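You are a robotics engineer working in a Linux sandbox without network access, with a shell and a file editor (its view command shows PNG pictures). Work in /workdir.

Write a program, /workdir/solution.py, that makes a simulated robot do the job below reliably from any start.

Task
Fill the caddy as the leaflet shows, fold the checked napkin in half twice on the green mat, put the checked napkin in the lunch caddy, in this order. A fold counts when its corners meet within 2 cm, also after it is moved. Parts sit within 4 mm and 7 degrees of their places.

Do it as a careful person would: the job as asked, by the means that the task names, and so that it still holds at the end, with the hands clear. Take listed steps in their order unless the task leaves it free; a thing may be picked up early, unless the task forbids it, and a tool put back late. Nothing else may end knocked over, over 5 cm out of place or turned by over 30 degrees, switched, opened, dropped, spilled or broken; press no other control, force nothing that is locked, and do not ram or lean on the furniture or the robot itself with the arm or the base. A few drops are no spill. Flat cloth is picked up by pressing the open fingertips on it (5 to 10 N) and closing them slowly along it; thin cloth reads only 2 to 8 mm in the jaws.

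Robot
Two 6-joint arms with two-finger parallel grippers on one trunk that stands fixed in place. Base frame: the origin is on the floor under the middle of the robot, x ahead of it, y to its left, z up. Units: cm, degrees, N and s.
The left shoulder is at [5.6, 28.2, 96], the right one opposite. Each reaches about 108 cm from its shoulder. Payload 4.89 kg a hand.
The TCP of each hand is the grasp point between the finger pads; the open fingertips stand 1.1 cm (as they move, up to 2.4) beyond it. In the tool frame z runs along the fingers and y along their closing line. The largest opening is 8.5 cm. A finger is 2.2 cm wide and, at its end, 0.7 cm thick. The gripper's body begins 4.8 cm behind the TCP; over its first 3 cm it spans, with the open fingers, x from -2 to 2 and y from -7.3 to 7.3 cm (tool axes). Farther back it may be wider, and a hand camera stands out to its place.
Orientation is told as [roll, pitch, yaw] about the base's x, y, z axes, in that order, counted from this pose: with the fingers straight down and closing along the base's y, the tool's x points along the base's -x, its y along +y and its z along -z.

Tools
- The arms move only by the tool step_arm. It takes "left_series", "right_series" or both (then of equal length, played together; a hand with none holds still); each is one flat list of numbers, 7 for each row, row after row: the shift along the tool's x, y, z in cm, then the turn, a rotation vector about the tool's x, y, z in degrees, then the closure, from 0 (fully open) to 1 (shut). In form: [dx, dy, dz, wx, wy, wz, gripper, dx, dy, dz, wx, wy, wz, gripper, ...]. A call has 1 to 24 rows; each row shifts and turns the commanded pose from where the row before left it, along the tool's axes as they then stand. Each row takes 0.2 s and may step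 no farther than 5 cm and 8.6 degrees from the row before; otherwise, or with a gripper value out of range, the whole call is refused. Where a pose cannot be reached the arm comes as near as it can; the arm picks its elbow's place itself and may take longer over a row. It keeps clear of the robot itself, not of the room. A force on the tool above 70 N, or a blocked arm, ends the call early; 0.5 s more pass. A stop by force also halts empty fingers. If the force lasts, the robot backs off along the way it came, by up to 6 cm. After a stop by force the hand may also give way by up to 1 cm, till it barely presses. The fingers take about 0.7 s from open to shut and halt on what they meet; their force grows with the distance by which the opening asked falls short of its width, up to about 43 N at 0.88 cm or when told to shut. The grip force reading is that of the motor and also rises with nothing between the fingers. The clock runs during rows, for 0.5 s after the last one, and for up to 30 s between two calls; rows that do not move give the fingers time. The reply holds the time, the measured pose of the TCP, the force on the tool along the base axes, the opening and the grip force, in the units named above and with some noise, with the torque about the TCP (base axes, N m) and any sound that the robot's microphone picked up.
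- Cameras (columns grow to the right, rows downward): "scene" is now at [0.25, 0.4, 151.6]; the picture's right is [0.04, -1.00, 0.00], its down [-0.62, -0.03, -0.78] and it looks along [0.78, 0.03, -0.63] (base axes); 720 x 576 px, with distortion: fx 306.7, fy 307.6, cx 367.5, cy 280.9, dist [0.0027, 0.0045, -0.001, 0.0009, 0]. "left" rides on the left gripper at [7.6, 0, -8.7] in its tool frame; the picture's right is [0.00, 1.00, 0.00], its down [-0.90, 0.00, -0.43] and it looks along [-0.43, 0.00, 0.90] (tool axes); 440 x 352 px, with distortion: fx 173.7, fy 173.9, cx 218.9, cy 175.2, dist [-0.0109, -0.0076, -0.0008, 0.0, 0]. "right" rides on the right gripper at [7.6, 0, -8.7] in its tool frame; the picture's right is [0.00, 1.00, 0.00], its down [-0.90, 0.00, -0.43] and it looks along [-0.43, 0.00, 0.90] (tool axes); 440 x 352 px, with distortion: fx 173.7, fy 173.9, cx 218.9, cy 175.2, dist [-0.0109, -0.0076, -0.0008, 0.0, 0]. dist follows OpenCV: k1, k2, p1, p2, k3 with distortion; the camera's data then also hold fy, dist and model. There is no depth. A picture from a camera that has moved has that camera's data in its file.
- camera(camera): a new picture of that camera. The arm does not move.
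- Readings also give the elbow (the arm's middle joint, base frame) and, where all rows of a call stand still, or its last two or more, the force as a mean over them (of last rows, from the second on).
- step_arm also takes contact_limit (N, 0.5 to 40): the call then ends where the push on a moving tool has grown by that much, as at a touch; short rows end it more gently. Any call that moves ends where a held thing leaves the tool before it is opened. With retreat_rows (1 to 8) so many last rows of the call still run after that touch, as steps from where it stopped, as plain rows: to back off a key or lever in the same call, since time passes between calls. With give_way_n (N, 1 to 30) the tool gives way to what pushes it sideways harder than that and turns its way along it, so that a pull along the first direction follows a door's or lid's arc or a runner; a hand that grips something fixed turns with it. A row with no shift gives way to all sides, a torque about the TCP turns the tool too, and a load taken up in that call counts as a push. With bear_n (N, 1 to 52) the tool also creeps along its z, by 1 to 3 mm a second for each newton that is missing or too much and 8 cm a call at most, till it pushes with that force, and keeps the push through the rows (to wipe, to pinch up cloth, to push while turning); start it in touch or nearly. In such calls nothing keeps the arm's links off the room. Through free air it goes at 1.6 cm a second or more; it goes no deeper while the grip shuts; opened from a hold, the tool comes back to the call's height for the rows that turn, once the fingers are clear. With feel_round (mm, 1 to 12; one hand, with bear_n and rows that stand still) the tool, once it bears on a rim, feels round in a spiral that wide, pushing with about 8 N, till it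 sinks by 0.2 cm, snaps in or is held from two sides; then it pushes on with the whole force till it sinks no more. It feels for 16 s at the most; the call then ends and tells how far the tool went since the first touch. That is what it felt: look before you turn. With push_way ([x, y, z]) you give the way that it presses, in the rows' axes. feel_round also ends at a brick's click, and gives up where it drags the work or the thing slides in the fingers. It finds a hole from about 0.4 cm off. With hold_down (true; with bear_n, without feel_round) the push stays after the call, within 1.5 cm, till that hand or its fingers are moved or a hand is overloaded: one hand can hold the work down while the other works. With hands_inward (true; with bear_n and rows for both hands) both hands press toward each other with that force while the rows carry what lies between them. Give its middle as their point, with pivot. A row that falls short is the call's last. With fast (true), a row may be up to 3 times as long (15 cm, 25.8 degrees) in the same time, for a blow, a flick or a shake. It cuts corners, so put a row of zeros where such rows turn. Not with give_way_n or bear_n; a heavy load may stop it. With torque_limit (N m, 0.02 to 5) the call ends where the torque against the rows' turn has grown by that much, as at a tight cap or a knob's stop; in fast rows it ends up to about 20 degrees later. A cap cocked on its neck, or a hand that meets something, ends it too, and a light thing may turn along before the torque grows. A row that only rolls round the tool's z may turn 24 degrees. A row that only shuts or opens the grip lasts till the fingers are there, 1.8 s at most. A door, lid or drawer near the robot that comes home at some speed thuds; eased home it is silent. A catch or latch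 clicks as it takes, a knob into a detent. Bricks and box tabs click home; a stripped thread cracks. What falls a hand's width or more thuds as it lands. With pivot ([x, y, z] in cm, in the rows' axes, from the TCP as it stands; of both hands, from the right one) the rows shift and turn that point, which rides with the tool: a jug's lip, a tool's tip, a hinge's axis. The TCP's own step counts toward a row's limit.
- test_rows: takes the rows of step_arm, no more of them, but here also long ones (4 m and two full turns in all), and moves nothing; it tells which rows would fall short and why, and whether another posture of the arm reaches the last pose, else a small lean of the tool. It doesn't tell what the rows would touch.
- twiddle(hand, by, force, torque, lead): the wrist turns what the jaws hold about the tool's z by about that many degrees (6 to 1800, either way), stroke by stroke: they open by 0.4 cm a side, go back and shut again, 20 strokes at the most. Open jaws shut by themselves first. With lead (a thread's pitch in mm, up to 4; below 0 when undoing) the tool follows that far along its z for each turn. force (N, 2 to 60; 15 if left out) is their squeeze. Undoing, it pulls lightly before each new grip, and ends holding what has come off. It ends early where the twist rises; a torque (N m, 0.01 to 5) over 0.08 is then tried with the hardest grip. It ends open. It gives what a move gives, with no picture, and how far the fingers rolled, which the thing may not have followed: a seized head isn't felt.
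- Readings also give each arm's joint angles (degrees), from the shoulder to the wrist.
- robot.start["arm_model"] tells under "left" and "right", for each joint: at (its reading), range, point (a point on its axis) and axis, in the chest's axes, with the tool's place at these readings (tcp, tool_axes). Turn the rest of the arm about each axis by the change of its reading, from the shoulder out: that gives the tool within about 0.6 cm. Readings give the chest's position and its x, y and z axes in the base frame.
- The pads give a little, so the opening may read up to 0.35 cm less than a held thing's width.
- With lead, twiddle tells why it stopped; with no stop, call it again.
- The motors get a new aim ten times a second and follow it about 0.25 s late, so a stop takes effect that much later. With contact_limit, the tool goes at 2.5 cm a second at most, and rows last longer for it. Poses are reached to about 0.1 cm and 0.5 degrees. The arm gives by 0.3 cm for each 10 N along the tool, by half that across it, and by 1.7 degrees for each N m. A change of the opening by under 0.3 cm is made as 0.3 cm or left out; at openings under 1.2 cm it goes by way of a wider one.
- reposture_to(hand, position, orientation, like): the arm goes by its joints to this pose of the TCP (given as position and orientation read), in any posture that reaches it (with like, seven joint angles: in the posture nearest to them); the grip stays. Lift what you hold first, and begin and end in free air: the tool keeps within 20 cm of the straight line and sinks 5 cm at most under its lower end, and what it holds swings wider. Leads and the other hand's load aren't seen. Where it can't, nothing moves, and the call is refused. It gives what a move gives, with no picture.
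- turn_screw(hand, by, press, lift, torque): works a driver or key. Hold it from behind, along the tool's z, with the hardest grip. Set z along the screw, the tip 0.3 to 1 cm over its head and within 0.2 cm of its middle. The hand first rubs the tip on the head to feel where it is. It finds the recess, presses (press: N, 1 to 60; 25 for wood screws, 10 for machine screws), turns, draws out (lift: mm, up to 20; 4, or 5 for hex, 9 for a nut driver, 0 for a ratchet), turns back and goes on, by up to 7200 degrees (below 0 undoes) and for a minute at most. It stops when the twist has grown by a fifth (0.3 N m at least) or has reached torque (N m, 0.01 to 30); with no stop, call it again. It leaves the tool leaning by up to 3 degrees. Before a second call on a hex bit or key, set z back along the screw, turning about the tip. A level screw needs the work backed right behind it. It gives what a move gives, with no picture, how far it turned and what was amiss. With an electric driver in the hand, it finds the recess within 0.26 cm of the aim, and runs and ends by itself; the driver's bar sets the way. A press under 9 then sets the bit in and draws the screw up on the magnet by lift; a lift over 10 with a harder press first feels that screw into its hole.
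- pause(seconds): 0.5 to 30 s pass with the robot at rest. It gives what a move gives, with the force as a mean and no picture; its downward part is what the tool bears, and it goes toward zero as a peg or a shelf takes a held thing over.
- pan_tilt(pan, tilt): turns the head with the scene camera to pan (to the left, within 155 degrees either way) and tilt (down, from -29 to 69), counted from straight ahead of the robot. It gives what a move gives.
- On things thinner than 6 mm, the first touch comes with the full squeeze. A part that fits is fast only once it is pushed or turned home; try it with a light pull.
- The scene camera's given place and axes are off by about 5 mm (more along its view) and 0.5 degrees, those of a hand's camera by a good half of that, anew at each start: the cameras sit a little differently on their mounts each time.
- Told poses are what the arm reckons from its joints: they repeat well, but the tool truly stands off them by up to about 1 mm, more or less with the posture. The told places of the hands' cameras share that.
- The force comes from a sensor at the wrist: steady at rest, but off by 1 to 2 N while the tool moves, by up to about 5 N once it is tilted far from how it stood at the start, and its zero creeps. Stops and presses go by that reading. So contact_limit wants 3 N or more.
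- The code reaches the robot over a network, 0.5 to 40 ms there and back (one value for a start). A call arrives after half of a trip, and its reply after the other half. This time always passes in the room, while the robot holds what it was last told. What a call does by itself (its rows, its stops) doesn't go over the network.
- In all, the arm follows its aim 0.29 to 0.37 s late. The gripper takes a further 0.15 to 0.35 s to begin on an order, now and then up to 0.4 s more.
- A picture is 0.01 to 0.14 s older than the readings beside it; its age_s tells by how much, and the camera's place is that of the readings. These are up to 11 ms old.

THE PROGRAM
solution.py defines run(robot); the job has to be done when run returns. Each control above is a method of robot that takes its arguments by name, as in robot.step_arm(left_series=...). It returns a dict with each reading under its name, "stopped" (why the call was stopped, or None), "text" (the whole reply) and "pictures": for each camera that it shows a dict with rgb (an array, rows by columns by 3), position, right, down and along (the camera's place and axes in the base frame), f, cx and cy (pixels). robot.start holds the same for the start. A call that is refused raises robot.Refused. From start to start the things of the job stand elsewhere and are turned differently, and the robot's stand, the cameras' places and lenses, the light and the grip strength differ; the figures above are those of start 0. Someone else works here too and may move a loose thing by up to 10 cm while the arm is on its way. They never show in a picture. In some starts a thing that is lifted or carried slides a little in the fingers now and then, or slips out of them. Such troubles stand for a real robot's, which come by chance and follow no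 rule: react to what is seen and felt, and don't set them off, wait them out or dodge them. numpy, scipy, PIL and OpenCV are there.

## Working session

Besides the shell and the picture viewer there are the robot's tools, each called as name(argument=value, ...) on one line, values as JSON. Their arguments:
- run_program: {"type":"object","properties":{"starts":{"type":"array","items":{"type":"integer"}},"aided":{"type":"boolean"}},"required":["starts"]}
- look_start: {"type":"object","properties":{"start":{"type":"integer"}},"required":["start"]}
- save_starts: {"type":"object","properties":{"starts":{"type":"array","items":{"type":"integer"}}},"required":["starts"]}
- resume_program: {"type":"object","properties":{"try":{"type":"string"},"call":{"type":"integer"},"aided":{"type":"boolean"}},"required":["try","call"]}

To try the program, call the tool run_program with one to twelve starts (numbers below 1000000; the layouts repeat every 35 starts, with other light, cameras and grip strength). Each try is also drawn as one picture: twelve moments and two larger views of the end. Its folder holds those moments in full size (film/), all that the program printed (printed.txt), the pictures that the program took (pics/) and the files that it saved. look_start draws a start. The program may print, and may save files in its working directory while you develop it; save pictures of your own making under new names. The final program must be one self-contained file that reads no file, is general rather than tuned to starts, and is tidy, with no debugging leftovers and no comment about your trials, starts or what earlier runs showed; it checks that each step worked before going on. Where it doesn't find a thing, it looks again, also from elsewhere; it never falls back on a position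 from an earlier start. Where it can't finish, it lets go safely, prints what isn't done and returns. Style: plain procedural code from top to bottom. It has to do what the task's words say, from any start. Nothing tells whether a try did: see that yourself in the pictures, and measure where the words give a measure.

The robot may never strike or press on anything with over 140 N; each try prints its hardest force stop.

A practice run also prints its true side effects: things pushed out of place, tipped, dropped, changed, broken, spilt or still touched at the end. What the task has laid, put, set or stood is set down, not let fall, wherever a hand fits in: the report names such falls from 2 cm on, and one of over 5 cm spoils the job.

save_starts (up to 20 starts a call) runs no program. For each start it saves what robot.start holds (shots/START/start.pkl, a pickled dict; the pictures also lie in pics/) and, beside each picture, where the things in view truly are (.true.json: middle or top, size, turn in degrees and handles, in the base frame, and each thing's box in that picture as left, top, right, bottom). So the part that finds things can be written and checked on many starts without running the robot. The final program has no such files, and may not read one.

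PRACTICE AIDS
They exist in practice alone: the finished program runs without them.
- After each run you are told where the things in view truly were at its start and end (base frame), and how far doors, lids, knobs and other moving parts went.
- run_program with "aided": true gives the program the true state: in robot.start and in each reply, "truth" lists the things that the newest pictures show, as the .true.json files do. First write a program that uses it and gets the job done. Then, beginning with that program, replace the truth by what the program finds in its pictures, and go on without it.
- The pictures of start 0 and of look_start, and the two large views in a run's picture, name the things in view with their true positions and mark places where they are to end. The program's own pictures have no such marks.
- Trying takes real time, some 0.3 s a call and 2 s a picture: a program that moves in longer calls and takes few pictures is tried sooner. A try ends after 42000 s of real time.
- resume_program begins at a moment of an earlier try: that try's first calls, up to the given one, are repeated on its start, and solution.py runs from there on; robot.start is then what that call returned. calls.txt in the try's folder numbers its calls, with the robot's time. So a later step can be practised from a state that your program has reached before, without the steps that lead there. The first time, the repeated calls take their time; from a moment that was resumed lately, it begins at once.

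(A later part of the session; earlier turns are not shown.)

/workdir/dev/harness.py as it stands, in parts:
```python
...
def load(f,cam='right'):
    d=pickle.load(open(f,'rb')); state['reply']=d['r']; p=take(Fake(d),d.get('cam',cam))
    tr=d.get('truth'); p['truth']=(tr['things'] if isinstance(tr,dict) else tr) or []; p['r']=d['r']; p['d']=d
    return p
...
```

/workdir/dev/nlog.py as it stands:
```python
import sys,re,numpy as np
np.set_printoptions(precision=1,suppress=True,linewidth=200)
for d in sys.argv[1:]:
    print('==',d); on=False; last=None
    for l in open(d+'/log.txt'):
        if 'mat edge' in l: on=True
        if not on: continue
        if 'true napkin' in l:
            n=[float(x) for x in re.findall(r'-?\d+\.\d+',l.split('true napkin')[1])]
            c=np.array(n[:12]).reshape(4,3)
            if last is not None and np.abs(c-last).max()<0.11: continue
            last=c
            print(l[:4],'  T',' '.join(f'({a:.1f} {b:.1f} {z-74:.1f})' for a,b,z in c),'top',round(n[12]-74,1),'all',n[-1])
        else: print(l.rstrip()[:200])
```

run_program(starts=[39,46,53,41,43,38,36,37], aided=true)

```text
start 39: the program ran to its end; ended at 473 s after 267 calls; force stops 0; side effects: none; picture: runs/024_start39/film.png
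truly, at the start (base frame, cm): salt shaker middle [71.6, 4.7, 77.3], turned -63.0 degrees; pepper shaker middle [94.0, 5.6, 77.3], turned -121.0 degrees; dill shaker middle [83.7, 11.2, 77.3], turned -90.0 degrees; match safe middle [79.6, -38.7, 77.8], turned -93.0 degrees; oil bottle middle [87.8, -32.4, 78.8], turned -62.0 degrees; enamel cup middle [74.0, 15.4, 76.5], turned -94.0 degrees; enamel cup middle [81.5, 4.0, 76.5], turned -78.0 degrees; enamel cup middle [72.0, -32.6, 76.5], turned -108.0 degrees; enamel cup middle [86.0, -39.5, 76.5], turned -90.0 degrees; checked napkin middle [97.0, 28.9, 74.0], its own corners [[82.0, 43.8, 74.2], [82.0, 14.0, 74.0], [112.0, 13.9, 74.0], [112.0, 44.0, 74.0]], 100% lying open; green mat top [107.5, -1.5, 74.0], turned -90.0 degrees; lunch caddy top [79.2, -13.0, 74.6], turned -90.0 degrees
truly, at the end (base frame, cm): salt shaker middle [93.3, -4.8, 77.9], turned -64.0 degrees; pepper shaker middle [93.4, -10.3, 77.9], turned -122.0 degrees; dill shaker middle [93.5, -15.7, 77.9], turned -90.0 degrees; match safe middle [93.3, -21.2, 78.4], turned -93.0 degrees; oil bottle middle [99.5, -20.4, 79.4], turned -62.0 degrees; enamel cup middle [99.4, -5.6, 77.1], turned -93.0 degrees; enamel cup middle [99.3, -5.6, 81.2], turned -118.0 degrees; enamel cup middle [99.5, -13.0, 77.1], turned -108.0 degrees; enamel cup middle [99.5, -13.0, 81.2], turned -50.0 degrees; checked napkin middle [78.0, -12.1, 75.0], its own corners [[71.7, -5.2, 74.6], [70.7, -5.7, 74.6], [70.8, -5.1, 74.7], [71.8, -5.2, 74.6]], 24% lying open; green mat top [107.5, -1.5, 74.0], turned -90.0 degrees; lunch caddy top [79.2, -13.0, 74.6], turned -90.0 degrees; lunch caddy middle [85.5, -13.0, 76.0], turned -90.0 degrees; nylon washer middle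 [99.0, 52.0, 76.9], turned 180.0 degrees; wing nut middle [99.0, 47.0, 76.9], turned -10.0 degrees; axle spacer middle [99.0, 57.0, 76.7], turned 180.0 degrees
Done.

start 46: the program ran to its end; ended at 751 s after 426 calls; force stops 0; side effects: none; picture: runs/024_start46/film.png
truly, at the start (base frame, cm): salt shaker middle [65.8, -4.5, 77.3], turned -69.0 degrees; pepper shaker middle [87.1, -5.2, 77.3], turned -85.0 degrees; dill shaker middle [79.4, 1.3, 77.3], turned -102.0 degrees; match safe middle [72.5, -49.5, 77.8], turned -93.0 degrees; oil bottle middle [78.1, -39.2, 78.8], turned -87.0 degrees; enamel cup middle [70.3, 4.8, 76.5], turned -118.0 degrees; enamel cup middle [77.6, -6.5, 76.5], turned -80.0 degrees; enamel cup middle [67.7, -42.7, 76.5], turned -69.0 degrees; enamel cup middle [78.9, -47.1, 76.5], turned -85.0 degrees; checked napkin middle [92.0, 19.0, 74.0], its own corners [[77.0, 33.9, 74.2], [77.0, 4.0, 74.0], [107.0, 4.0, 74.0], [107.0, 34.0, 74.0]], 100% lying open; green mat top [102.5, -11.5, 74.0], turned -90.0 degrees; lunch caddy top [74.2, -23.0, 74.6], turned -90.0 degrees; lunch caddy middle [80.5, -23.0, 76.0], turned -90.0 degrees
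truly, at the end (base frame, cm): salt shaker middle [88.4, -14.9, 77.9], turned -69.0 degrees; pepper shaker middle [88.5, -20.3, 77.9], turned -87.0 degrees; dill shaker middle [88.4, -25.6, 77.9], turned -102.0 degrees; match safe middle [88.4, -31.0, 78.4], turned -94.0 degrees; oil bottle middle [94.6, -30.3, 79.4], turned -112.0 degrees; enamel cup middle [94.5, -15.6, 77.1], turned -118.0 degrees; enamel cup middle [94.5, -23.0, 81.2], turned -95.0 degrees; enamel cup middle [94.5, -22.9, 77.1], turned -70.0 degrees; enamel cup middle [94.5, -15.6, 81.2], turned -114.0 degrees; checked napkin middle [73.3, -22.4, 75.0], its own corners [[66.1, -15.5, 74.6], [66.8, -16.1, 74.7], [67.0, -15.1, 74.7], [66.4, -15.2, 74.6]], 25% lying open; green mat top [102.5, -11.5, 74.0], turned -90.0 degrees; lunch caddy top [74.2, -23.0, 74.6], turned -90.0 degrees; lunch caddy middle [80.5, -23.0, 76.0], turned -90.0 degrees; nylon washer middle [94.0, 42.0, 76.9], turned 180.0 degrees; wing nut middle [94.0, 37.0, 76.9], turned -10.0 degrees; axle spacer middle [94.0, 47.0, 76.7], turned -180.0 degrees
Done.

start 53: the program ran to its end; ended at 501 s after 289 calls; force stops 0; side effects: none; picture: runs/024_start53/film.png
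truly, at the start (base frame, cm): salt shaker middle [71.9, 12.3, 77.3], turned -94.0 degrees; pepper shaker middle [89.0, 14.5, 77.3], turned -106.0 degrees; dill shaker middle [77.3, 21.7, 77.3], turned -84.0 degrees; match safe middle [72.6, -30.0, 77.8], turned -91.0 degrees; oil bottle middle [78.8, -20.1, 78.8], turned -65.0 degrees; enamel cup middle [68.0, 21.3, 76.5], turned -88.0 degrees; enamel cup middle [79.2, 13.8, 76.5], turned -84.0 degrees; enamel cup middle [71.0, -19.5, 76.5], turned -84.0 degrees; enamel cup middle [80.6, -29.0, 76.5], turned -68.0 degrees; checked napkin middle [92.0, 38.9, 74.0], its own corners [[77.0, 53.8, 74.2], [77.0, 24.0, 74.0], [107.0, 23.9, 74.0], [107.0, 54.0, 74.0]], 100% lying open; green mat top [102.5, 8.5, 74.0], turned -90.0 degrees; lunch caddy top [74.2, -3.0, 74.6], turned -90.0 degrees; lunch caddy middle [80.5, -3.0, 76.0], turned -90.0 degrees
truly, at the end (base frame, cm): salt shaker middle [88.6, 5.1, 77.9], turned -154.0 degrees; pepper shaker middle [88.5, -0.4, 77.9], turned -107.0 degrees; dill shaker middle [88.6, -5.8, 77.9], turned -84.0 degrees; match safe middle [88.4, -11.2, 78.4], turned -91.0 degrees; oil bottle middle [94.7, -10.5, 79.4], turned -65.0 degrees; enamel cup middle [94.5, 4.3, 77.1], turned -89.0 degrees; enamel cup middle [94.5, 4.4, 81.2], turned -114.0 degrees; enamel cup middle [94.6, -3.1, 81.2], turned -94.0 degrees; enamel cup middle [94.6, -3.0, 77.1], turned -93.0 degrees; checked napkin middle [73.3, -2.5, 75.0], its own corners [[66.4, 4.2, 74.6], [66.6, 4.0, 75.0], [66.9, 4.7, 75.1], [66.4, 4.4, 74.6]], 26% lying open; green mat top [102.5, 8.5, 74.0], turned -90.0 degrees; lunch caddy top [74.2, -3.0, 74.6], turned -90.0 degrees; lunch caddy middle [80.5, -3.0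, 76.0], turned -90.0 degrees; nylon washer middle [94.0, 62.0, 76.9], turned 180.0 degrees; wing nut middle [94.0, 57.0, 76.9], turned -10.0 degrees; axle spacer middle [94.0, 67.0, 76.7], turned 180.0 degrees
Done.

start 41: the program ran to its end; ended at 491 s after 270 calls; force stops 0; side effects: none; picture: runs/024_start41/film.png
truly, at the start (base frame, cm): salt shaker middle [66.1, 7.3, 77.3], turned -73.0 degrees; pepper shaker middle [84.7, 7.7, 77.3], turned -87.0 degrees; dill shaker middle [79.6, 16.3, 77.3], turned -85.0 degrees; match safe middle [71.3, -33.1, 77.8], turned -74.0 degrees; oil bottle middle [81.7, -23.8, 78.8], turned -76.0 degrees; enamel cup middle [71.9, 17.3, 76.5], turned -85.0 degrees; enamel cup middle [78.2, 8.8, 76.5], turned -99.0 degrees; enamel cup middle [69.0, -26.0, 76.5], turned -104.0 degrees; enamel cup middle [83.2, -34.3, 76.5], turned -63.0 degrees; checked napkin middle [92.0, 33.9, 74.0], its own corners [[77.0, 48.8, 74.2], [77.0, 19.0, 74.0], [107.0, 18.9, 74.0], [107.0, 49.0, 74.0]], 100% lying open; green mat top [102.5, 3.5, 74.0], turned -90.0 degrees; lunch caddy top [74.2, -8.0, 74.6], turned -90.0 degrees; lunch caddy middle [80.5, -8.0, 76.0], turned -90.0 degrees
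truly, at the end (base frame, cm): salt shaker middle [88.4, 0.0, 77.9], turned -132.0 degrees; pepper shaker middle [88.4, -5.4, 77.9], turned -127.0 degrees; dill shaker middle [88.4, -10.6, 77.9], turned -84.0 degrees; match safe middle [88.4, -16.1, 78.4], turned -75.0 degrees; oil bottle middle [94.6, -15.4, 79.4], turned -111.0 degrees; enamel cup middle [94.4, -0.6, 77.1], turned -91.0 degrees; enamel cup middle [94.5, -8.0, 81.2], turned -89.0 degrees; enamel cup middle [94.5, -0.6, 81.2], turned -69.0 degrees; enamel cup middle [94.5, -7.9, 77.1], turned -62.0 degrees; checked napkin middle [73.8, -7.5, 75.0], its own corners [[66.8, -1.3, 74.7], [67.0, -0.9, 74.7], [66.8, -0.5, 74.7], [66.9, -0.5, 74.6]], 24% lying open; green mat top [102.5, 3.5, 74.0], turned -90.0 degrees; lunch caddy top [74.2, -8.0, 74.6], turned -90.0 degrees; lunch caddy middle [80.5, -8.0, 76.0], turned -90.0 degrees; nylon washer middle [94.0, 57.0, 76.9], turned 180.0 degrees; wing nut middle [94.0, 52.0, 76.9], turned -10.0 degrees; axle spacer middle [94.0, 62.0, 76.7], turned 180.0 degrees
Done.

start 43: the program ran to its end; ended at 523 s after 292 calls; force stops 0; side effects: none; picture: runs/024_start43/film.png
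truly, at the start (base frame, cm): salt shaker middle [73.8, -1.0, 77.3], turned -125.0 degrees; pepper shaker middle [92.8, -0.2, 77.3], turned -104.0 degrees; dill shaker middle [86.4, 5.7, 77.3], turned -121.0 degrees; match safe middle [77.9, -44.0, 77.8], turned -107.0 degrees; oil bottle middle [83.0, -34.0, 78.8], turned -108.0 degrees; enamel cup middle [73.3, 8.7, 76.5], turned -94.0 degrees; enamel cup middle [85.8, -1.7, 76.5], turned -85.0 degrees; enamel cup middle [75.5, -35.1, 76.5], turned -106.0 degrees; enamel cup middle [85.2, -41.0, 76.5], turned -94.0 degrees; checked napkin middle [97.0, 23.9, 74.0], its own corners [[82.0, 38.8, 74.2], [82.0, 9.0, 74.0], [112.0, 8.9, 74.0], [112.0, 39.0, 74.0]], 100% lying open; green mat top [107.5, -6.5, 74.0], turned -90.0 degrees; lunch caddy top [79.2, -18.0, 74.6], turned -90.0 degrees; lunch caddy middle [85.5, -18.0, 76.0], turned -90.0 degrees
truly, at the end (base frame, cm): salt shaker middle [93.7, -12.4, 77.9], turned -121.0 degrees; pepper shaker middle [94.0, -17.8, 77.9], turned -89.0 degrees; dill shaker middle [94.2, -23.1, 77.9], turned -121.0 degrees; match safe middle [94.3, -28.6, 78.4], turned -107.0 degrees; oil bottle middle [100.4, -27.7, 79.4], turned -135.0 degrees; enamel cup middle [99.9, -12.8, 77.1], turned -83.0 degrees; enamel cup middle [99.9, -12.8, 81.2], turned -133.0 degrees; enamel cup middle [100.2, -20.2, 77.1], turned -148.0 degrees; enamel cup middle [100.1, -20.3, 81.2], turned -103.0 degrees; checked napkin middle [79.5, -20.3, 75.0], its own corners [[71.7, -13.7, 74.6], [72.9, -14.7, 74.9], [72.8, -13.7, 74.8], [71.7, -13.5, 74.6]], 26% lying open; green mat top [107.5, -6.5, 74.0], turned -90.0 degrees; lunch caddy top [79.8, -21.0, 74.6], turned -88.0 degrees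; lunch caddy middle [86.1, -20.8, 76.0], turned -88.0 degrees; wing nut middle [99.0, 42.0, 76.9], turned -10.0 degrees; nylon washer middle [99.0, 47.0, 76.9], turned 180.0 degrees; axle spacer middle [99.0, 52.0, 76.7], turned 180.0 degrees
Done.

start 38: the program ran to its end; ended at 507 s after 282 calls; force stops 0; side effects: none; picture: runs/024_start38/film.png
truly, at the start (base frame, cm): salt shaker middle [68.0, 1.7, 77.3], turned -99.0 degrees; pepper shaker middle [89.9, 0.8, 77.3], turned -80.0 degrees; dill shaker middle [76.9, 6.0, 77.3], turned -87.0 degrees; match safe middle [71.5, -43.2, 77.8], turned -91.0 degrees; oil bottle middle [78.2, -36.5, 78.8], turned -94.0 degrees; enamel cup middle [67.6, 9.0, 76.5], turned -90.0 degrees; enamel cup middle [81.8, -0.7, 76.5], turned -96.0 degrees; enamel cup middle [70.1, -35.7, 76.5], turned -64.0 degrees; enamel cup middle [78.3, -43.9, 76.5], turned -83.0 degrees; checked napkin middle [96.6, 20.5, 74.0], its own corners [[81.4, 35.1, 74.2], [81.8, 5.3, 74.0], [111.8, 5.7, 74.0], [111.4, 35.7, 74.0]], 100% lying open; green mat top [102.5, -6.5, 74.0], turned -90.0 degrees; lunch caddy top [74.2, -18.0, 74.6], turned -90.0 degrees; wing nut middle [94.0, 42.0, 76.9], turned -10.0 degrees; nylon washer middle [94.0, 47.0, 76.9], turned 180.0 degrees; crank handle middle [99.0, 42.0, 77.5], turned -180.0 degrees
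truly, at the end (base frame, cm): salt shaker middle [88.4, -9.8, 77.9], turned -99.0 degrees; pepper shaker middle [88.4, -15.2, 77.9], turned -80.0 degrees; dill shaker middle [88.4, -20.7, 77.9], turned -87.0 degrees; match safe middle [88.4, -26.0, 78.4], turned -91.0 degrees; oil bottle middle [94.4, -25.3, 79.4], turned -95.0 degrees; enamel cup middle [94.5, -18.0, 77.1], turned -40.0 degrees; enamel cup middle [94.4, -10.5, 81.2], turned -146.0 degrees; enamel cup middle [94.4, -10.5, 77.1], turned -19.0 degrees; enamel cup middle [94.4, -18.0, 81.2], turned -82.0 degrees; checked napkin middle [72.7, -17.6, 75.1], its own corners [[66.5, -10.3, 74.6], [66.5, -11.3, 75.1], [66.4, -10.6, 75.1], [66.5, -10.2, 74.6]], 25% lying open; green mat top [102.5, -6.5, 74.0], turned -90.0 degrees; lunch caddy top [74.2, -18.0, 74.6], turned -90.0 degrees; lunch caddy middle [80.5, -18.0, 76.0], turned -90.0 degrees; nylon washer middle [94.0, 47.0, 76.9], turned 180.0 degrees; wing nut middle [94.0, 42.0, 76.9], turned -10.0 degrees; axle spacer middle [94.0, 52.0, 76.7], turned -180.0 degrees
Done.

start 36: the program ran to its end; ended at 512 s after 278 calls; force stops 0; side effects: none; picture: runs/024_start36/film.png
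truly, at the start (base frame, cm): salt shaker middle [66.3, 2.8, 77.3], turned -80.0 degrees; pepper shaker middle [88.1, 6.2, 77.3], turned -117.0 degrees; dill shaker middle [74.7, 10.6, 77.3], turned -92.0 degrees; match safe middle [73.4, -38.5, 77.8], turned -93.0 degrees; oil bottle middle [80.8, -32.1, 78.8], turned -84.0 degrees; enamel cup middle [68.5, 12.1, 76.5], turned -95.0 degrees; enamel cup middle [75.5, 3.4, 76.5], turned -85.0 degrees; enamel cup middle [73.9, -30.6, 76.5], turned -85.0 degrees; enamel cup middle [82.0, -39.0, 76.5], turned -93.0 degrees; checked napkin middle [97.6, 24.5, 74.0], its own corners [[82.1, 38.9, 74.2], [83.2, 9.0, 74.0], [113.2, 10.1, 74.0], [112.0, 40.1, 74.0]], 100% lying open; green mat top [102.5, -1.5, 74.0], turned -90.0 degrees; lunch caddy top [74.2, -13.0, 74.6], turned -90.0 degrees; lunch caddy middle [80.5, -13.0, 76.0], turned -90.0 degrees
truly, at the end (base frame, cm): salt shaker middle [88.5, -5.0, 77.9], turned -131.0 degrees; pepper shaker middle [88.5, -10.3, 77.9], turned -117.0 degrees; dill shaker middle [88.5, -15.7, 77.9], turned -93.0 degrees; match safe middle [88.5, -21.2, 78.4], turned -93.0 degrees; oil bottle middle [94.6, -20.4, 79.4], turned -84.0 degrees; enamel cup middle [94.6, -5.7, 77.1], turned -105.0 degrees; enamel cup middle [94.5, -5.6, 81.2], turned -136.0 degrees; enamel cup middle [94.5, -13.1, 77.1], turned -41.0 degrees; enamel cup middle [94.5, -13.0, 81.2], turned -138.0 degrees; checked napkin middle [73.2, -12.8, 74.9], its own corners [[66.5, -6.2, 74.7], [67.0, -6.6, 75.1], [67.0, -5.3, 74.9], [66.4, -5.7, 74.6]], 25% lying open; green mat top [102.5, -1.5, 74.0], turned -90.0 degrees; lunch caddy top [74.2, -13.0, 74.6], turned -90.0 degrees; lunch caddy middle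 [80.5, -13.0, 76.0], turned -90.0 degrees; nylon washer middle [94.0, 52.0, 76.9], turned 180.0 degrees; wing nut middle [94.0, 47.0, 76.9], turned -10.0 degrees; axle spacer middle [94.0, 57.0, 76.7], turned 180.0 degrees
truly, parts that move: pasty box lid flap turns from 90 (shut) to 0 (open) degrees: 0 at the start, 0 to 0 on the way, 0 at the end
Done.

start 37: the program ran to its end; ended at 450 s after 257 calls; force stops 0; side effects: none; picture: runs/024_start37/film.png
truly, at the start (base frame, cm): salt shaker middle [71.9, 5.8, 77.3], turned -63.0 degrees; pepper shaker middle [88.8, 3.5, 77.3], turned -60.0 degrees; dill shaker middle [81.0, 9.9, 77.3], turned -91.0 degrees; match safe middle [71.5, -39.3, 77.8], turned -76.0 degrees; oil bottle middle [78.9, -33.0, 78.8], turned -93.0 degrees; enamel cup middle [67.6, 14.5, 76.5], turned -117.0 degrees; enamel cup middle [81.5, 3.1, 76.5], turned -95.0 degrees; enamel cup middle [71.8, -32.4, 76.5], turned -104.0 degrees; enamel cup middle [83.4, -39.6, 76.5], turned -91.0 degrees; checked napkin middle [92.0, 28.9, 74.0], its own corners [[77.0, 43.8, 74.2], [77.0, 14.0, 74.0], [107.0, 13.9, 74.0], [107.0, 44.0, 74.0]], 100% lying open; green mat top [102.5, -1.5, 74.0], turned -90.0 degrees; lunch caddy top [74.2, -13.0, 74.6], turned -90.0 degrees; lunch caddy middle [80.5, -13.0, 76.0], turned -90.0 degrees
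truly, at the end (base frame, cm): salt shaker middle [88.5, -4.8, 77.9], turned -63.0 degrees; pepper shaker middle [88.4, -10.2, 77.9], turned -74.0 degrees; dill shaker middle [88.3, -15.7, 77.9], turned -91.0 degrees; match safe middle [88.4, -21.1, 78.4], turned -77.0 degrees; oil bottle middle [94.6, -20.3, 79.4], turned -93.0 degrees; enamel cup middle [94.5, -5.5, 77.1], turned -116.0 degrees; enamel cup middle [94.4, -12.9, 81.2], turned -110.0 degrees; enamel cup middle [94.4, -5.6, 81.2], turned -49.0 degrees; enamel cup middle [94.3, -13.0, 77.1], turned -151.0 degrees; checked napkin middle [73.5, -12.0, 75.2], its own corners [[66.6, -5.8, 74.7], [66.5, -6.0, 75.0], [66.9, -4.9, 75.1], [66.5, -5.7, 74.6]], 24% lying open; green mat top [102.5, -1.5, 74.0], turned -90.0 degrees; lunch caddy top [74.2, -13.0, 74.6], turned -90.0 degrees; lunch caddy middle [80.5, -13.0, 76.0], turned -90.0 degrees; nylon washer middle [94.0, 52.0, 76.9], turned 180.0 degrees; wing nut middle [94.0, 47.0, 76.9], turned -10.0 degrees; axle spacer middle [94.0, 57.0, 76.7], turned 180.0 degrees
Done.
```

```bash
cd /workdir; for s in 39 46 53 41 43 38 36 37; do echo "== $s"; grep -E 'STOP|STRAYED|RETRY|HEARD|SET ASIDE|OTHER|PUT BACK|END|lean |mat edge|in tray' runs/024_start$s/log.txt | cut -c1-170; done
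```

```text
== 39
141  256.7 mat edge 65.08 table edge 63.33 63.18
171  307.2 lean -12 bite 1.70
209  368.2 lean -12 bite 1.85
252  446.3 STRAYED left [-0.05  0.01 -0.53] ()
267  473.3 in tray 193.97
267  473.3 END real 1117.24
== 46
140  260.1 mat edge 59.70 table edge 58.29 58.00
319  569.2 lean -12 bite 1.82
379  667.6 lean -12 bite 1.96
426  751.3 in tray 206.20
426  751.3 END real 1468.08
== 53
141  255.3 mat edge 60.12 table edge 58.33 58.22
183  329.0 STRAYED left [-3.01  0.02  1.48] (left hand out of reach, approached as far as the arm can: row 7 (row 7: the arm would meet the robot's body; short by 0.4 cm 
183  329.0 STRAYED right [-3.06  0.05  1.06] (left hand out of reach, approached as far as the arm can: row 7 (row 7: the arm would meet the robot's body; short by 0.4 cm
185  332.5 STRAYED right [0.14 0.06 0.53] ()
187  333.7 STRAYED right [-0.08 -0.02 -0.55] ()
193  340.9 lean -12 bite 1.79
223  391.7 STRAYED right [ 0.04 -0.02  0.51] ()
225  392.9 STRAYED left [-0.02  0.02 -0.5 ] ()
231  400.1 lean -4 bite 1.70
272  473.9 STRAYED left [0.01 0.01 0.5 ] ()
274  475.1 STRAYED left [-0.02 -0.04 -0.57] ()
289  501.3 in tray 215.87
289  501.3 END real 1180.45
== 41
144  269.6 mat edge 59.42 table edge 58.36 58.12
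174  321.2 lean -12 bite 2.11
212  383.8 lean -12 bite 2.00
270  491.0 in tray 194.42
270  491.0 END real 1142.60
== 43
 91  161.8 SET ASIDE salt [71.5  11.77 74.05]
 98  172.9 RETRY salt
166  302.1 mat edge 65.11 table edge 63.44 63.81
196  354.3 lean -12 bite 1.52
234  416.2 lean -12 bite 1.66
292  522.5 in tray 201.01
292  522.5 END real 1185.62
== 38
 63  110.2 RETRY cup
156  287.6 mat edge 60.05 table edge 58.36 58.15
186  339.1 lean -12 bite 1.79
224  401.2 lean -12 bite 1.64
282  506.6 in tray 178.33
282  506.6 END real 1189.09
== 36
 62  111.8 RETRY cup
152  290.2 mat edge 60.16 table edge 58.40 58.26
182  342.5 lean -12 bite 1.38
220  405.2 lean -12 bite 1.55
278  511.9 in tray 215.18
278  511.9 END real 1176.56
== 37
142  254.4 mat edge 59.66 table edge 58.34 57.96
172  304.8 lean -12 bite 2.15
210  365.5 lean -12 bite 2.00
257  450.0 in tray 237.31
257  450.0 END real 1036.09
```

```bash
cd /workdir; grep -n 'track' runs/024_start43/log.txt | cut -c1-90 | awk 'NR%1==0' | head -40
```

```text
2:  3    5.0 track [ 85.82 -18.    -0.18] 0.95
4: 13   17.5 track [ 85.58 -18.14   0.03] 0.99
5: 13   17.5 track [ 85.56 -18.15   0.02] 1.00
6: 13   17.5 track [ 85.58 -18.14   0.03] 0.99
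27: 25   40.8 track [ 85.57 -18.12   0.04] 1.00
38: 39   67.3 track [ 85.54 -18.17   0.05] 0.97
49: 52   92.8 track [ 85.55 -18.14   0.07] 0.95
60: 65  116.2 track [ 85.55 -18.15   0.06] 0.99
71: 78  138.6 track [ 85.53 -18.22   0.05] 0.98
82: 91  161.8 track [ 84.97 -17.72   2.01] 0.28
86:100  178.3 track [ 84.72 -18.13   1.76] 0.39
88:102  179.9 track [ 86.2  -20.9    2.09] 0.97
106:116  203.4 track [ 86.1  -20.87   2.22] 0.98
117:129  225.8 track [ 86.09 -20.89   2.15] 0.93
128:142  250.9 track [ 86.11 -20.89   2.1 ] 1.00
139:155  275.6 track [ 86.11 -20.95   2.09] 1.00
210:280  499.4 track [ 86.05 -20.71   1.93] 0.94
218:292  522.5 track [ 86.12 -20.89   2.11] 0.97
```

```bash
cd /workdir; sed -n 70,112p runs/024_start43/log.txt | cut -c1-150; echo; python dev/nlog.py runs/024_start46 | cut -c1-170 | head -70
```

```text
 78  138.6 held oil 0.64 [ 0.02 -0.67] 0.66
 78  138.6 track [ 85.53 -18.22   0.05] 0.98
 80  143.8 lowered oil short 0.26 (0.80 0.30 1.00) 3.85
 83  146.9 sits oil [ 0.05 -0.07  0.  ] 0.86 1.00
 83  146.9 PLAN salt ([73.92 -1.1  74.05] (20 10 10))
 85  150.2 there salt [-0.05  0.01  0.  ] 0.83 0.96
 87  155.4    true salt (73.80 -1.00 77.30) rel [-0.05  0.12 -2.37] tilt 0 yaw -125.00
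 87  155.4 there salt [-0.04  0.    0.  ] 0.75 0.92
 88  157.7 grip 3.11 22.90
 88  157.7 carry salt height 5.50
 91  161.8    true salt (93.50 -9.90 80.80) rel [ 0.14  0.29 -4.21] tilt 9 yaw -124.00
 91  161.8 held salt 0.26 [0.56 9.34] 0.47
 91  161.8 track [ 84.97 -17.72   2.01] 0.28
 91  161.8 SET ASIDE salt [71.5  11.77 74.05]
 91  161.8 carry salt height 5.50
 98  172.9 RETRY salt
100  178.3 track [ 84.72 -18.13   1.76] 0.39
102  179.9 spot_caddy (1.33 [ 86.5 -21.    0. ])
102  179.9 track [ 86.2  -20.9    2.09] 0.97
108  187.4   cand dill [86.39  5.57 74.05] 0.76 TAKEN
108  187.4   cand matches [ 77.99 -44.03  74.05] 0.75 TAKEN
108  187.4   cand salt [72.12 12.03 74.05] 0.71 TAKEN
108  187.4   cand pepper [92.83 -0.26 74.05] 0.62 TAKEN
108  187.4   cand salt [72.22 13.35 74.05] 0.39 
108  187.4   cand matches [ 99.12 -16.96  76.95] 0.20 
108  187.4   cand salt [73.19 18.27 74.05] 0.17 
108  187.4   cand salt [105.79 -51.95  74.05] 0.17 
108  187.4 LOOSE ((dill [86.39  5.57] 1.00) (matches [ 77.99 -44.03] 1.00) (salt [72.12 12.03] 1.00) (pepper [92.83 -0.26] 1.00))
108  187.4 PLAN salt ([72.12 12.03 74.05] (20 10 10))
110  192.0 there salt [-0.05  0.08  0.  ] 0.82 0.96
112  197.2    true salt (72.00 12.20 77.40) rel [-0.16  0.04 -2.27] tilt 0 yaw -121.00
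112  197.2 there salt [-0.08 -0.    0.  ] 0.77 0.95
113  198.6 grip 3.11 25.70
113  198.6 carry salt height 5.50
116  203.4    true salt (93.90 -12.40 82.90) rel [-0.1   0.02 -2.32] tilt 0 yaw -121.00
116  203.4 held salt 0.93 [0.01 0.65] 0.93
116  203.4 track [ 86.1  -20.87   2.22] 0.98
118  208.8 lowered salt short 0.01 (1.00 0.20 1.00) 3.11
121  212.2 sits salt [0.09 0.   0.  ] 0.76 0.92
121  212.2 PLAN pepper ([92.83 -0.26 74.05] (20 15 30))
123  214.3 there pepper [-0.02 -0.04  0.  ] 0.67 0.71
125  219.5    true pepper (92.80 -0.20 77.30) rel [-0.11  0.12 -2.26] tilt 0 yaw -104.00
125  219.5 there pepper [-0.03  0.05  0.  ] 0.78 0.98

== runs/024_start46
140  260.1 mat edge 59.70 table edge 58.29 58.00
145    T (77.0 33.9 0.2) (77.0 4.0 0.0) (107.0 4.0 0.0) (107.0 34.0 0.0) top 0.4 all 42.43
145  269.7 napkin ([30.  29.8] 1.00 0.16 False) ((76.70 3.90) (106.70 3.90) (106.70 33.80) (76.70 33.60))
148  273.1 lies there [0.74 0.65 0.71 0.7 ] [35 60 35 60]
156    T (60.4 25.5 0.2) (60.4 -4.4 0.0) (90.4 -4.4 0.0) (90.4 25.6 0.0) top 0.4 all 42.43
156  289.3 napkin ([30.14 30.07] 1.00 0.27 False) ((60.40 -4.50) (90.40 -4.30) (90.40 25.70) (60.10 25.70))
159  295.5 lies there [0.71 0.63 0.74 0.72] [35 58 37 60]
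167  309.3 napkin ([30.18 30.15] 1.00 0.30 False) ((60.40 -4.50) (90.40 -4.50) (90.40 25.70) (60.00 25.70))
170  315.4 lies there [0.71 0.62 0.73 0.72] [35 58 36 60]
178    T (58.2 24.2 0.2) (59.6 -5.6 0.0) (89.6 -4.2 0.0) (88.1 25.8 0.0) top 0.4 all 42.41
178  329.0 napkin ([29.79 30.04] 1.00 0.25 True) ((59.30 -5.60) (89.50 -4.20) (88.10 25.90) (58.70 24.40))
181  335.2 lies there [0.7  0.68 0.79 0.72] [39 53 39 60]
189    T (57.3 23.8 0.2) (58.7 -6.1 0.0) (88.6 -4.8 0.0) (87.3 25.2 0.0) top 0.5 all 42.4
189  348.8 napkin ([29.02 30.04] 1.00 0.23 True) ((58.90 -6.00) (88.40 -4.80) (87.30 25.40) (58.90 23.90))
192  355.1 lies there [0.77 0.74 0.78 0.74] [42 50 42 60]
200  368.4 napkin ([29.06 30.08] 1.00 0.24 True) ((58.90 -6.00) (88.50 -4.80) (87.30 25.40) (58.90 23.90))
203  371.2 napkin ([29.03 29.98] 1.00 0.22 True) ((58.90 -6.00) (88.50 -4.60) (87.30 25.40) (58.90 23.90))
206  377.2 lies there [0.7  0.71 0.8  0.73] [42 50 42 60]
214    T (55.8 22.6 -0.6) (57.5 -7.2 0.0) (87.4 -5.5 0.0) (85.7 24.5 0.0) top 0.4 all 42.43
214  390.6 napkin ([27.64 30.05] 0.99 0.21 True) ((58.90 -7.10) (87.30 -5.40) (85.60 24.60) (58.90 22.90))
217  396.8 lies there [0.73 0.74 0.81 0.74] [46 46 46 60]
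225  410.0 napkin ([27.67 30.09] 1.00 0.22 True) ((58.90 -7.00) (87.30 -5.50) (85.70 24.70) (58.90 23.00))
228  416.1 lies there [0.84 0.76 0.76 0.74] [46 46 47 60]
236  429.3 napkin ([27.59 30.05] 1.00 0.26 True) ((58.90 -7.00) (87.20 -5.60) (85.70 24.50) (58.90 23.00))
239  435.5 lies there [0.71 0.75 0.8  0.75] [46 46 46 60]
247  448.7 napkin ([27.58 29.99] 0.99 0.22 True) ((58.90 -7.00) (87.20 -5.50) (85.70 24.50) (58.90 22.90))
250  454.9 lies there [0.81 0.75 0.84 0.75] [46 46 46 60]
258  468.1 napkin ([27.66 30.09] 1.00 0.23 True) ((58.90 -7.00) (87.30 -5.50) (85.70 24.60) (58.90 23.00))
261  470.9 napkin ([27.55 30.01] 0.99 0.21 True) ((58.90 -7.00) (87.10 -5.50) (85.70 24.50) (58.90 22.90))
264  476.9 lies there [0.61 0.73 0.78 0.74] [46 45 47 60]
272  490.0 napkin ([27.59 30.08] 1.00 0.23 True) ((58.90 -7.00) (87.20 -5.50) (85.70 24.50) (58.90 23.00))
275  496.2 lies there [0.88 0.76 0.81 0.74] [46 46 47 60]
283    T (55.8 22.6 -0.7) (57.3 -7.2 -0.1) (87.3 -5.6 0.0) (85.7 24.3 0.0) top 0.4 all 42.41
283  509.4 napkin ([27.59 30.07] 1.00 0.23 True) ((58.90 -7.10) (87.10 -5.60) (85.80 24.50) (58.90 22.90))
286  515.6 lies there [0.8  0.75 0.8  0.74] [46 45 47 60]
294  528.8 napkin ([27.59 30.07] 1.00 0.22 True) ((58.90 -7.10) (87.20 -5.60) (85.70 24.50) (58.90 22.90))
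297  535.0 lies there [0.76 0.75 0.77 0.74] [47 45 47 60]
305    T (56.2 23.1 0.0) (56.2 -6.8 -0.6) (86.1 -6.8 0.0) (86.2 23.2 0.0) top 0.4 all 42.43
305  547.9 napkin ([27.21 30.  ] 1.00 0.16 True) ((58.90 -6.70) (86.00 -6.70) (86.20 23.30) (58.90 23.30))
308  554.2 lies there [0.65 0.46 0.96 0.66] [59  1  1 43]
311  560.7 taken w (0.19 0.15) ([57.9 21.7 74.4] [57.6 -5.2 74.3])
312    T (56.3 23.0 1.5) (56.2 -6.5 1.4) (85.5 -7.0 0.0) (85.8 23.0 0.0) top 1.5 all 41.89
314  565.0 lifted w (0.15 0.15) ([56.3 21.8 87.3] [56.1 -5.3 87.2])
315    T (55.5 23.1 15.1) (55.4 -6.6 15.0) (76.4 -6.9 0.0) (76.5 23.1 0.0) top 15.1 all 39.56
316  565.0 far corner 76.23 -6.89 48 38
317  569.2 over w (0.15 0.15) ([69.6 21.5 79.4] [69.3 -5.3 79.6])
318    T (69.6 22.8 7.4) (69.4 -6.6 7.6) (76.5 -6.9 0.0) (76.3 23.1 0.0) top 7.6 all 31.42
319  569.2 far corner 76.28 -6.89 50 37
319  569.2 lean -12 bite 1.82
320  571.8 down w (0.15 0.15) ([74.7 21.6 75.1] [74.5 -5.4 75.1])
321    T (75.2 22.9 3.0) (75.0 -6.7 3.0) (77.6 -7.0 0.0) (77.7 23.0 0.0) top 3.0 all 30.15
323  575.8 FOLDED w (1.37 1.37) ([78.7 21.6 81.1] [78.4 -5.4 81. ])
324    T (77.5 22.9 0.1) (77.1 -6.8 0.3) (77.6 -7.0 0.0) (77.7 23.0 0.0) top 1.0 all 30.0
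329  582.7 napkin ([15.16 30.  ] 1.00 0.30 False) ((62.70 -6.90) (77.60 -6.90) (77.60 22.90) (62.30 23.30))
332  588.7 lies there [0.7  0.62 0.74 0.45] [60 48 60 60]
343    T (85.6 -0.5 0.1) (55.9 -0.4 -0.6) (56.0 -0.9 -1.1) (85.7 -0.7 0.0) top 0.7 all 29.81
343  608.3 napkin ([26.77 15.3 ] 1.00 0.30 True) ((58.90 -0.90) (85.60 -0.90) (85.80 14.40) (58.90 14.40))
346  614.1 lies there [0.69 0.53 0.5  0.7 ] [60 60 60 60]
354    T (85.7 -1.6 0.1) (56.0 -1.5 -0.3) (56.0 -2.0 -0.9) (85.8 -1.9 0.0) top 0.7 all 29.81
354  627.5 napkin ([26.91 15.22] 1.00 0.24 True) ((58.90 -1.90) (85.70 -1.90) (85.90 13.40) (58.90 13.20))
357  633.2 lies there [0.68 0.53 0.5  0.71] [60 60 60 60]
365    T (85.8 -2.7 0.1) (56.1 -2.5 -0.1) (56.1 -3.0 -0.7) (86.0 -3.0 0.0) top 0.8 all 29.91
365  646.4 napkin ([27.   15.21] 1.00 0.18 True) ((58.90 -3.00) (85.70 -3.00) (86.10 12.30) (58.90 12.10))
368  652.6 lies there [0.79 0.57 0.39 0.65] [59  8 44 43]
371  659.1 taken w (0.15 0.15) ([57.9 10.7 74.5] [57.6 -1.6 74.4])
372    T (85.4 -2.7 0.1) (56.1 -2.2 1.6) (56.0 -2.8 1.5) (85.5 -3.0 0.0) top 2.0 all 29.54
374  663.4 lifted w (0.15 0.15) ([56.3 10.7 87.1] [55.9 -1.6 87.1])
375    T (76.0 -3.3 0.1) (55.2 -2.2 14.9) (55.2 -2.8 15.0) (76.0 -3.6 0.0) top 15.1 all 25.66
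376  663.4 far corner 76.12 -3.59 42 30
```

```bash
cd /workdir; sed -n 146,170p runs/024_start46/calls.txt | cut -c1-260; ls runs/024_start46 | grep -v pkl; python - <<'E'
import pickle,glob
for s in (46,39,41,53):
  print(s)
  for f in sorted(glob.glob(f'runs/024_start{s}/c*.pkl')):
    d=pickle.load(open(f,'rb'))
    if d['cam']=='left': print('  ',f[-8:],d['r']['left_position'],d['r']['left_orientation'],d['r']['left_force'],round(d['state']['table'],2))
E
```

```text
146 271.1 s step_arm
147 273.1 s step_arm
148 273.1 s camera
149 275.0 s step_arm
150 276.6 s step_arm
151 280.7 s step_arm
152 282.1 s step_arm
153 283.3 s step_arm
154 286.1 s step_arm
155 289.3 s step_arm
156 289.3 s camera
157 292.7 s step_arm
158 295.5 s step_arm
159 295.6 s camera
160 297.4 s step_arm
161 299.1 s step_arm
162 300.7 s step_arm
163 302.1 s step_arm
164 303.3 s step_arm
165 306.1 s step_arm
166 309.3 s step_arm
167 309.3 s camera
168 312.8 s step_arm
169 315.4 s step_arm
170 315.4 s camera
calls.txt
film
film.png
log.txt
pics
printed.txt
solution.py
46
   c145.pkl [88.52, 15.57, 102.85] [0.1, -6.1, -17.8] [0.2, -0.4, -0.7] 74.07
   c148.pkl [84.33, 18.78, 85.18] [-0.2, 0.3, 0.2] [0.0, -0.3, 0.9] 74.07
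   c159.pkl [68.91, 10.57, 85.15] [0.0, 0.1, 0.0] [1.4, 0.6, 0.3] 74.07
   c170.pkl [68.99, 10.61, 85.2] [0.1, 0.2, -0.2] [0.1, 0.3, 0.1] 74.07
   c181.pkl [69.69, 9.94, 85.17] [0.0, 0.4, 2.8] [1.0, 0.0, 0.4] 74.07
   c192.pkl [70.19, 9.45, 85.28] [-0.2, 0.0, 2.5] [0.5, 0.5, 0.3] 74.07
   c206.pkl [70.21, 9.52, 85.16] [0.3, -0.2, 2.7] [0.1, -0.6, 0.7] 74.07
   c217.pkl [70.83, 8.55, 85.21] [0.2, 0.2, 3.3] [1.0, -0.3, 1.0] 74.07
   c228.pkl [70.85, 8.71, 85.12] [0.2, -0.3, 3.1] [0.8, 0.1, 1.1] 74.07
   c239.pkl [70.84, 8.62, 85.13] [0.1, -0.1, 3.0] [0.9, -0.1, 0.6] 74.07
   c250.pkl [70.8, 8.6, 85.14] [0.3, 0.2, 3.1] [1.2, 0.4, 1.0] 74.07
   c264.pkl [70.84, 8.56, 85.17] [-0.1, 0.0, 2.8] [1.0, 0.7, 0.4] 74.07
   c275.pkl [70.86, 8.61, 85.23] [-0.2, 0.3, 3.0] [1.3, -0.5, 1.2] 74.07
   c286.pkl [70.78, 8.53, 85.19] [0.1, -0.2, 2.8] [0.9, 0.7, -0.3] 74.07
   c297.pkl [70.86, 8.47, 85.18] [0.0, -0.2, 3.2] [0.7, 0.4, 0.5] 74.07
   c332.pkl [70.05, 8.09, 85.16] [0.0, 0.4, -0.6] [1.1, -0.2, 1.3] 74.07
   c346.pkl [70.6, 6.72, 85.23] [0.1, 0.2, -0.2] [1.1, -0.4, 1.2] 74.07
   c357.pkl [70.6, 5.62, 85.18] [0.2, 0.3, -0.1] [1.7, 0.0, 0.7] 74.07
   c392.pkl [71.52, 5.42, 85.18] [0.4, 0.4, 74.7] [1.0, 0.2, 1.0] 74.07
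39
   c146.pkl [92.22, 25.69, 102.56] [0.1, -9.1, -10.9] [0.0, 0.0, 0.3] 73.97
   c149.pkl [89.5, 28.36, 85.09] [-0.3, 0.1, -0.2] [-0.6, 0.2, 0.0] 73.97
   c184.pkl [75.31, 19.15, 85.14] [-0.1, 0.2, -0.4] [0.0, 0.1, -0.1] 73.97
   c222.pkl [75.11, 13.75, 85.0] [0.1, 0.2, 86.2] [-0.4, 0.3, 0.0] 73.97
   c236.pkl [68.84, 13.83, 85.06] [-0.1, 0.4, 1.9] [-0.1, 0.2, 0.0] 73.97
41
   c149.pkl [90.13, 30.06, 102.95] [0.0, -2.8, -7.9] [-1.2, -0.2, -0.9] 74.22
   c152.pkl [84.8, 33.94, 85.33] [-0.2, -0.5, -0.4] [-0.9, 1.1, 0.0] 74.22
   c187.pkl [69.38, 23.6, 85.39] [0.2, 0.3, 0.2] [-0.1, 0.3, -1.1] 74.22
   c225.pkl [70.21, 17.9, 85.13] [0.0, -0.2, 90.1] [-0.9, 0.9, -0.2] 74.22
   c239.pkl [63.69, 18.69, 85.37] [-0.1, 0.1, 1.3] [-1.0, 0.9, -0.3] 74.22
53
   c146.pkl [90.21, 34.8, 102.59] [-0.1, -2.9, -4.8] [-0.5, 0.3, 0.7] 73.77
   c149.pkl [84.75, 39.01, 84.91] [-0.1, 0.1, -0.1] [0.0, 0.0, 1.1] 73.77
   c160.pkl [69.86, 29.42, 84.9] [-0.2, -0.3, -0.3] [-0.6, 0.0, 0.3] 73.77
   c171.pkl [70.03, 28.96, 84.95] [-0.2, 0.2, 0.1] [-0.5, 0.1, 0.2] 73.77
   c206.pkl [71.47, 27.2, 84.95] [-0.1, -0.2, 4.4] [-0.6, 0.8, 0.5] 73.77
   c244.pkl [71.98, 25.87, 84.88] [0.3, 0.3, 76.1] [-0.4, 0.8, 0.5] 73.77
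   c258.pkl [63.84, 23.4, 84.83] [0.0, 0.0, 0.5] [-0.3, 0.5, 0.6] 73.77
```

```bash
cd /workdir; for s in 38 36; do grep -B9 -A12 RETRY runs/024_start$s/log.txt | grep -v cand | cut -c1-170; done; for s in 39 53 41 43 38 36 37; do echo == $s; python dev/nlog.py runs/024_start$s | grep -E ' napkin ' | cut -c1-130; done
```

```text
 50   89.8 carry cup height 8.10
 53   94.2    true cup (94.40 -10.50 84.60) rel [-0.11  0.15 -2.36] tilt 1 yaw -146.00
 53   94.2 held cup 0.35 [-0.01  0.66] 0.39
 53   94.2 track [ 80.48 -17.97   0.02] 0.97
 55   98.5 lowered cup short 0.00 (-0.10 -0.10 1.00) 5.40
 58  101.5 sits cup [-0.07  0.05  0.  ] 0.79 0.92
 58  101.5 PLAN cup ([ 78.29 -43.93  73.98] (20 25 45))
 60  104.9 there cup [-0.    0.02  0.  ] 0.73 0.98
 62  110.2 there cup [ 0.48 -0.08  0.  ] 0.34 -0.00
 63  110.2 RETRY cup
 66  117.0 track [ 80.47 -18.03  -0.02] 0.99
 49   90.1 grip 5.26 21.90
 49   90.1 carry cup height 8.10
 52   94.7    true cup (94.50 -5.70 84.60) rel [-0.02  0.12 -2.26] tilt 0 yaw -136.00
 52   94.7 held cup 0.72 [ 0.02 -1.21] 0.76
 52   94.7 track [ 80.57 -13.15   0.02] 0.98
 55  100.0 lowered cup short -0.02 (-1.00 -0.60 0.50) 5.26
 58  102.9 sits cup [ 0.04 -0.02  0.  ] 0.84 0.98
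 58  102.9 PLAN cup ([ 82.07 -39.12  73.89] (20 110 45))
 60  107.1 there cup [-0.07 -0.06  0.  ] 0.74 0.99
 62  111.8 RETRY cup
 65  119.7 track [ 80.55 -13.18  -0.08] 0.99
 69  125.4 LOOSE ((oil [ 80.79 -32.2 ] 1.00) (matches [ 73.45 -38.63] 1.00) (dill [74.79 10.48] 1.00) (pepper [88.17  6.04] 1.00) (cup [ 79.37 -43.4 ] 1.00) (salt [66.38 
 69  125.4 PLAN cup ([ 79.37 -43.4   73.89] (20 90 45))
 71  131.7 there cup [-0.01 -0.05  0.  ] 0.73 0.45
== 39
146  266.3 napkin ([30.   29.83] 1.00 0.30 False) ((82.10 13.60) (112.10 13.30) (112.10 43.30) (82.10 43.30))
157  285.9 napkin ([27.45 30.45] 1.00 0.15 True) ((63.90 3.90) (91.40 3.90) (91.40 34.30) (63.90 34.30))
181  320.6 napkin ([15.3  30.52] 1.00 0.20 False) ((67.80 3.90) (83.00 3.90) (83.00 34.30) (67.50 34.50))
195  346.9 napkin ([27.3 15.5] 1.00 0.15 True) ((63.90 5.90) (91.20 6.20) (91.20 21.80) (63.90 21.20))
219  382.2 napkin ([15.14 15.87] 1.00 0.27 False) ((66.90 6.10) (82.10 5.50) (83.10 20.90) (68.10 22.30))
233  412.1 napkin ([12.91 15.8 ] 1.00 0.22 True) ((63.90 6.00) (76.80 6.00) (76.80 22.10) (63.90 21.40))
244  431.4 napkin ([12.14 15.82] 1.00 0.26 True) ((63.90 5.50) (75.80 5.50) (76.30 21.70) (63.90 21.00))
== 53
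146  264.4 napkin ([30.97 30.77] 1.00 0.29 False) ((76.80 23.60) (107.70 23.40) (107.80 54.40) (76.80 54.20))
157  283.6 napkin ([29.85 30.24] 1.00 0.30 True) ((58.90 14.30) (88.80 14.30) (88.80 44.40) (58.90 44.70))
168  302.1 napkin ([29.15 30.19] 0.99 0.30 True) ((58.90 13.80) (88.20 14.10) (88.00 44.10) (58.90 44.10))
179  320.9 napkin ([27.23 30.15] 0.98 0.30 True) ((58.90 13.10) (86.30 13.10) (86.00 43.20) (58.90 43.20))
203  353.9 napkin ([15.17 30.3 ] 1.00 0.21 False) ((65.40 11.50) (80.40 12.90) (77.70 42.90) (62.50 41.90))
217  379.2 napkin ([27.45 15.31] 1.00 0.27 True) ((58.90 15.70) (86.40 16.00) (86.40 31.30) (58.90 31.10))
241  413.3 napkin ([15.37 15.94] 1.00 0.39 False) ((62.70 19.80) (77.80 16.30) (81.20 31.70) (66.40 35.50))
255  442.8 napkin ([12.96 15.53] 1.00 0.28 True) ((58.90 15.60) (72.00 15.60) (71.80 31.30) (58.90 31.10))
266  461.4 napkin ([12.15 15.45] 1.00 0.15 True) ((58.90 15.60) (71.10 15.60) (71.10 31.10) (58.90 31.10))
== 41
149  279.3 napkin ([30.14 29.91] 1.00 0.28 False) ((77.30 19.00) (107.40 18.80) (107.20 48.90) (77.10 48.90))
160  299.6 napkin ([26.91 30.05] 0.98 0.23 True) ((59.00 8.30) (86.00 8.70) (85.70 38.80) (59.00 38.30))
184  335.2 napkin ([15.15 30.15] 1.00 0.30 False) ((61.80 8.50) (77.00 8.50) (77.00 38.70) (61.80 38.70))
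198  362.1 napkin ([27.15 15.22] 1.00 0.30 True) ((59.00 11.10) (86.10 10.90) (86.10 26.20) (59.00 26.20))
222  398.3 napkin ([14.8  15.75] 1.00 0.23 False) ((62.60 10.00) (77.40 10.00) (77.80 25.80) (63.00 25.80))
236  429.3 napkin ([12.76 15.39] 1.00 0.30 True) ((59.00 11.10) (71.70 11.10) (71.70 26.80) (59.00 26.10))
247  449.1 napkin ([12.21 15.52] 1.00 0.34 True) ((59.00 10.80) (71.00 10.60) (71.40 26.40) (59.00 26.00))
== 43
171  312.2 napkin ([30.15 29.91] 0.96 0.17 False) ((81.70 8.80) (111.90 8.80) (111.90 38.80) (81.70 38.60))
182  332.3 napkin ([27.54 30.  ] 1.00 0.19 True) ((64.00 -3.70) (91.50 -3.70) (91.70 26.30) (64.00 26.30))
206  368.2 napkin ([15.15 30.2 ] 1.00 0.20 False) ((67.10 -3.90) (82.00 -4.80) (84.10 25.20) (68.80 26.40))
220  394.4 napkin ([27.3 15.3] 1.00 0.30 True) ((64.00 -1.40) (91.10 -1.40) (91.50 13.90) (64.00 13.90))
244  430.8 napkin ([15.32 15.76] 1.00 0.21 False) ((67.90 -1.20) (83.00 -2.00) (84.60 13.60) (69.20 14.60))
258  461.7 napkin ([12.9  15.61] 1.00 0.19 True) ((64.00 -1.50) (76.90 -1.80) (76.90 14.10) (64.00 13.80))
269  481.1 napkin ([12.24 15.67] 1.00 0.20 True) ((64.00 -1.70) (76.20 -1.90) (76.40 14.10) (64.00 13.70))
== 38
161  297.2 napkin ([30.76 30.74] 1.00 0.22 False) ((81.50 4.80) (112.10 5.30) (111.90 36.10) (81.00 35.50))
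172  317.6 napkin ([27.25 30.  ] 1.00 0.21 True) ((59.00 -1.30) (86.10 -1.30) (86.30 28.70) (59.00 28.70))
196  353.1 napkin ([15.12 30.14] 1.00 0.31 False) ((65.50 -3.20) (80.50 -1.20) (77.40 28.40) (62.40 27.10))
210  379.6 napkin ([27.23 15.22] 1.00 0.32 True) ((59.00 1.10) (85.90 0.90) (86.50 16.00) (59.00 16.40))
234  415.2 napkin ([15.3  15.69] 1.00 0.28 False) ((61.60 1.70) (76.80 -0.80) (79.30 14.80) (64.30 17.10))
248  445.5 napkin ([12.91 15.52] 1.00 0.22 True) ((59.00 0.90) (71.90 0.50) (71.90 16.40) (59.00 16.10))
259  465.1 napkin ([12.15 15.56] 1.00 0.19 True) ((59.00 0.80) (71.10 0.60) (71.10 16.40) (59.00 16.10))
== 36
157  300.0 napkin ([30.41 30.47] 0.98 0.21 False) ((82.70 8.50) (113.20 9.60) (111.90 40.10) (81.60 38.90))
168  320.6 napkin ([27.67 30.23] 0.98 0.15 True) ((59.00 3.10) (86.80 3.30) (86.60 33.40) (59.00 33.40))
192  356.7 napkin ([15.23 30.32] 1.00 0.17 False) ((63.20 2.50) (78.40 2.70) (78.20 32.80) (62.90 33.10))
206  383.4 napkin ([27.6  15.37] 1.00 0.15 True) ((59.00 5.50) (86.60 5.50) (86.60 21.00) (59.00 20.80))
230  419.4 napkin ([15.26 15.76] 1.00 0.18 False) ((62.50 6.80) (77.70 5.00) (79.60 20.50) (64.50 22.60))
244  450.3 napkin ([12.9 15.6] 1.00 0.24 True) ((59.00 5.10) (71.90 5.10) (71.90 20.90) (59.00 20.50))
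255  470.1 napkin ([12.3  15.71] 1.00 0.16 True) ((59.00 5.40) (71.30 5.10) (71.30 21.00) (59.00 21.00))
== 37
147  264.0 napkin ([29.7  29.46] 1.00 0.15 False) ((77.50 13.60) (107.20 13.40) (107.20 42.90) (77.50 42.90))
158  283.6 napkin ([27.  30.3] 0.99 0.15 True) ((58.90 4.10) (85.90 4.10) (85.90 34.40) (58.90 34.40))
182  318.3 napkin ([15.27 30.41] 1.00 0.19 False) ((63.30 3.50) (78.50 4.20) (77.10 34.50) (61.80 34.10))
196  344.3 napkin ([27.15 15.44] 1.00 0.15 True) ((58.90 5.40) (86.10 5.60) (86.10 21.10) (58.90 20.80))
220  379.2 napkin ([15.18 15.67] 1.00 0.23 False) ((61.90 6.10) (77.40 5.00) (78.40 20.30) (63.70 21.90))
234  409.3 napkin ([12.28 15.53] 1.00 0.23 True) ((58.90 5.90) (70.90 5.90) (71.50 21.50) (58.90 21.30))
```

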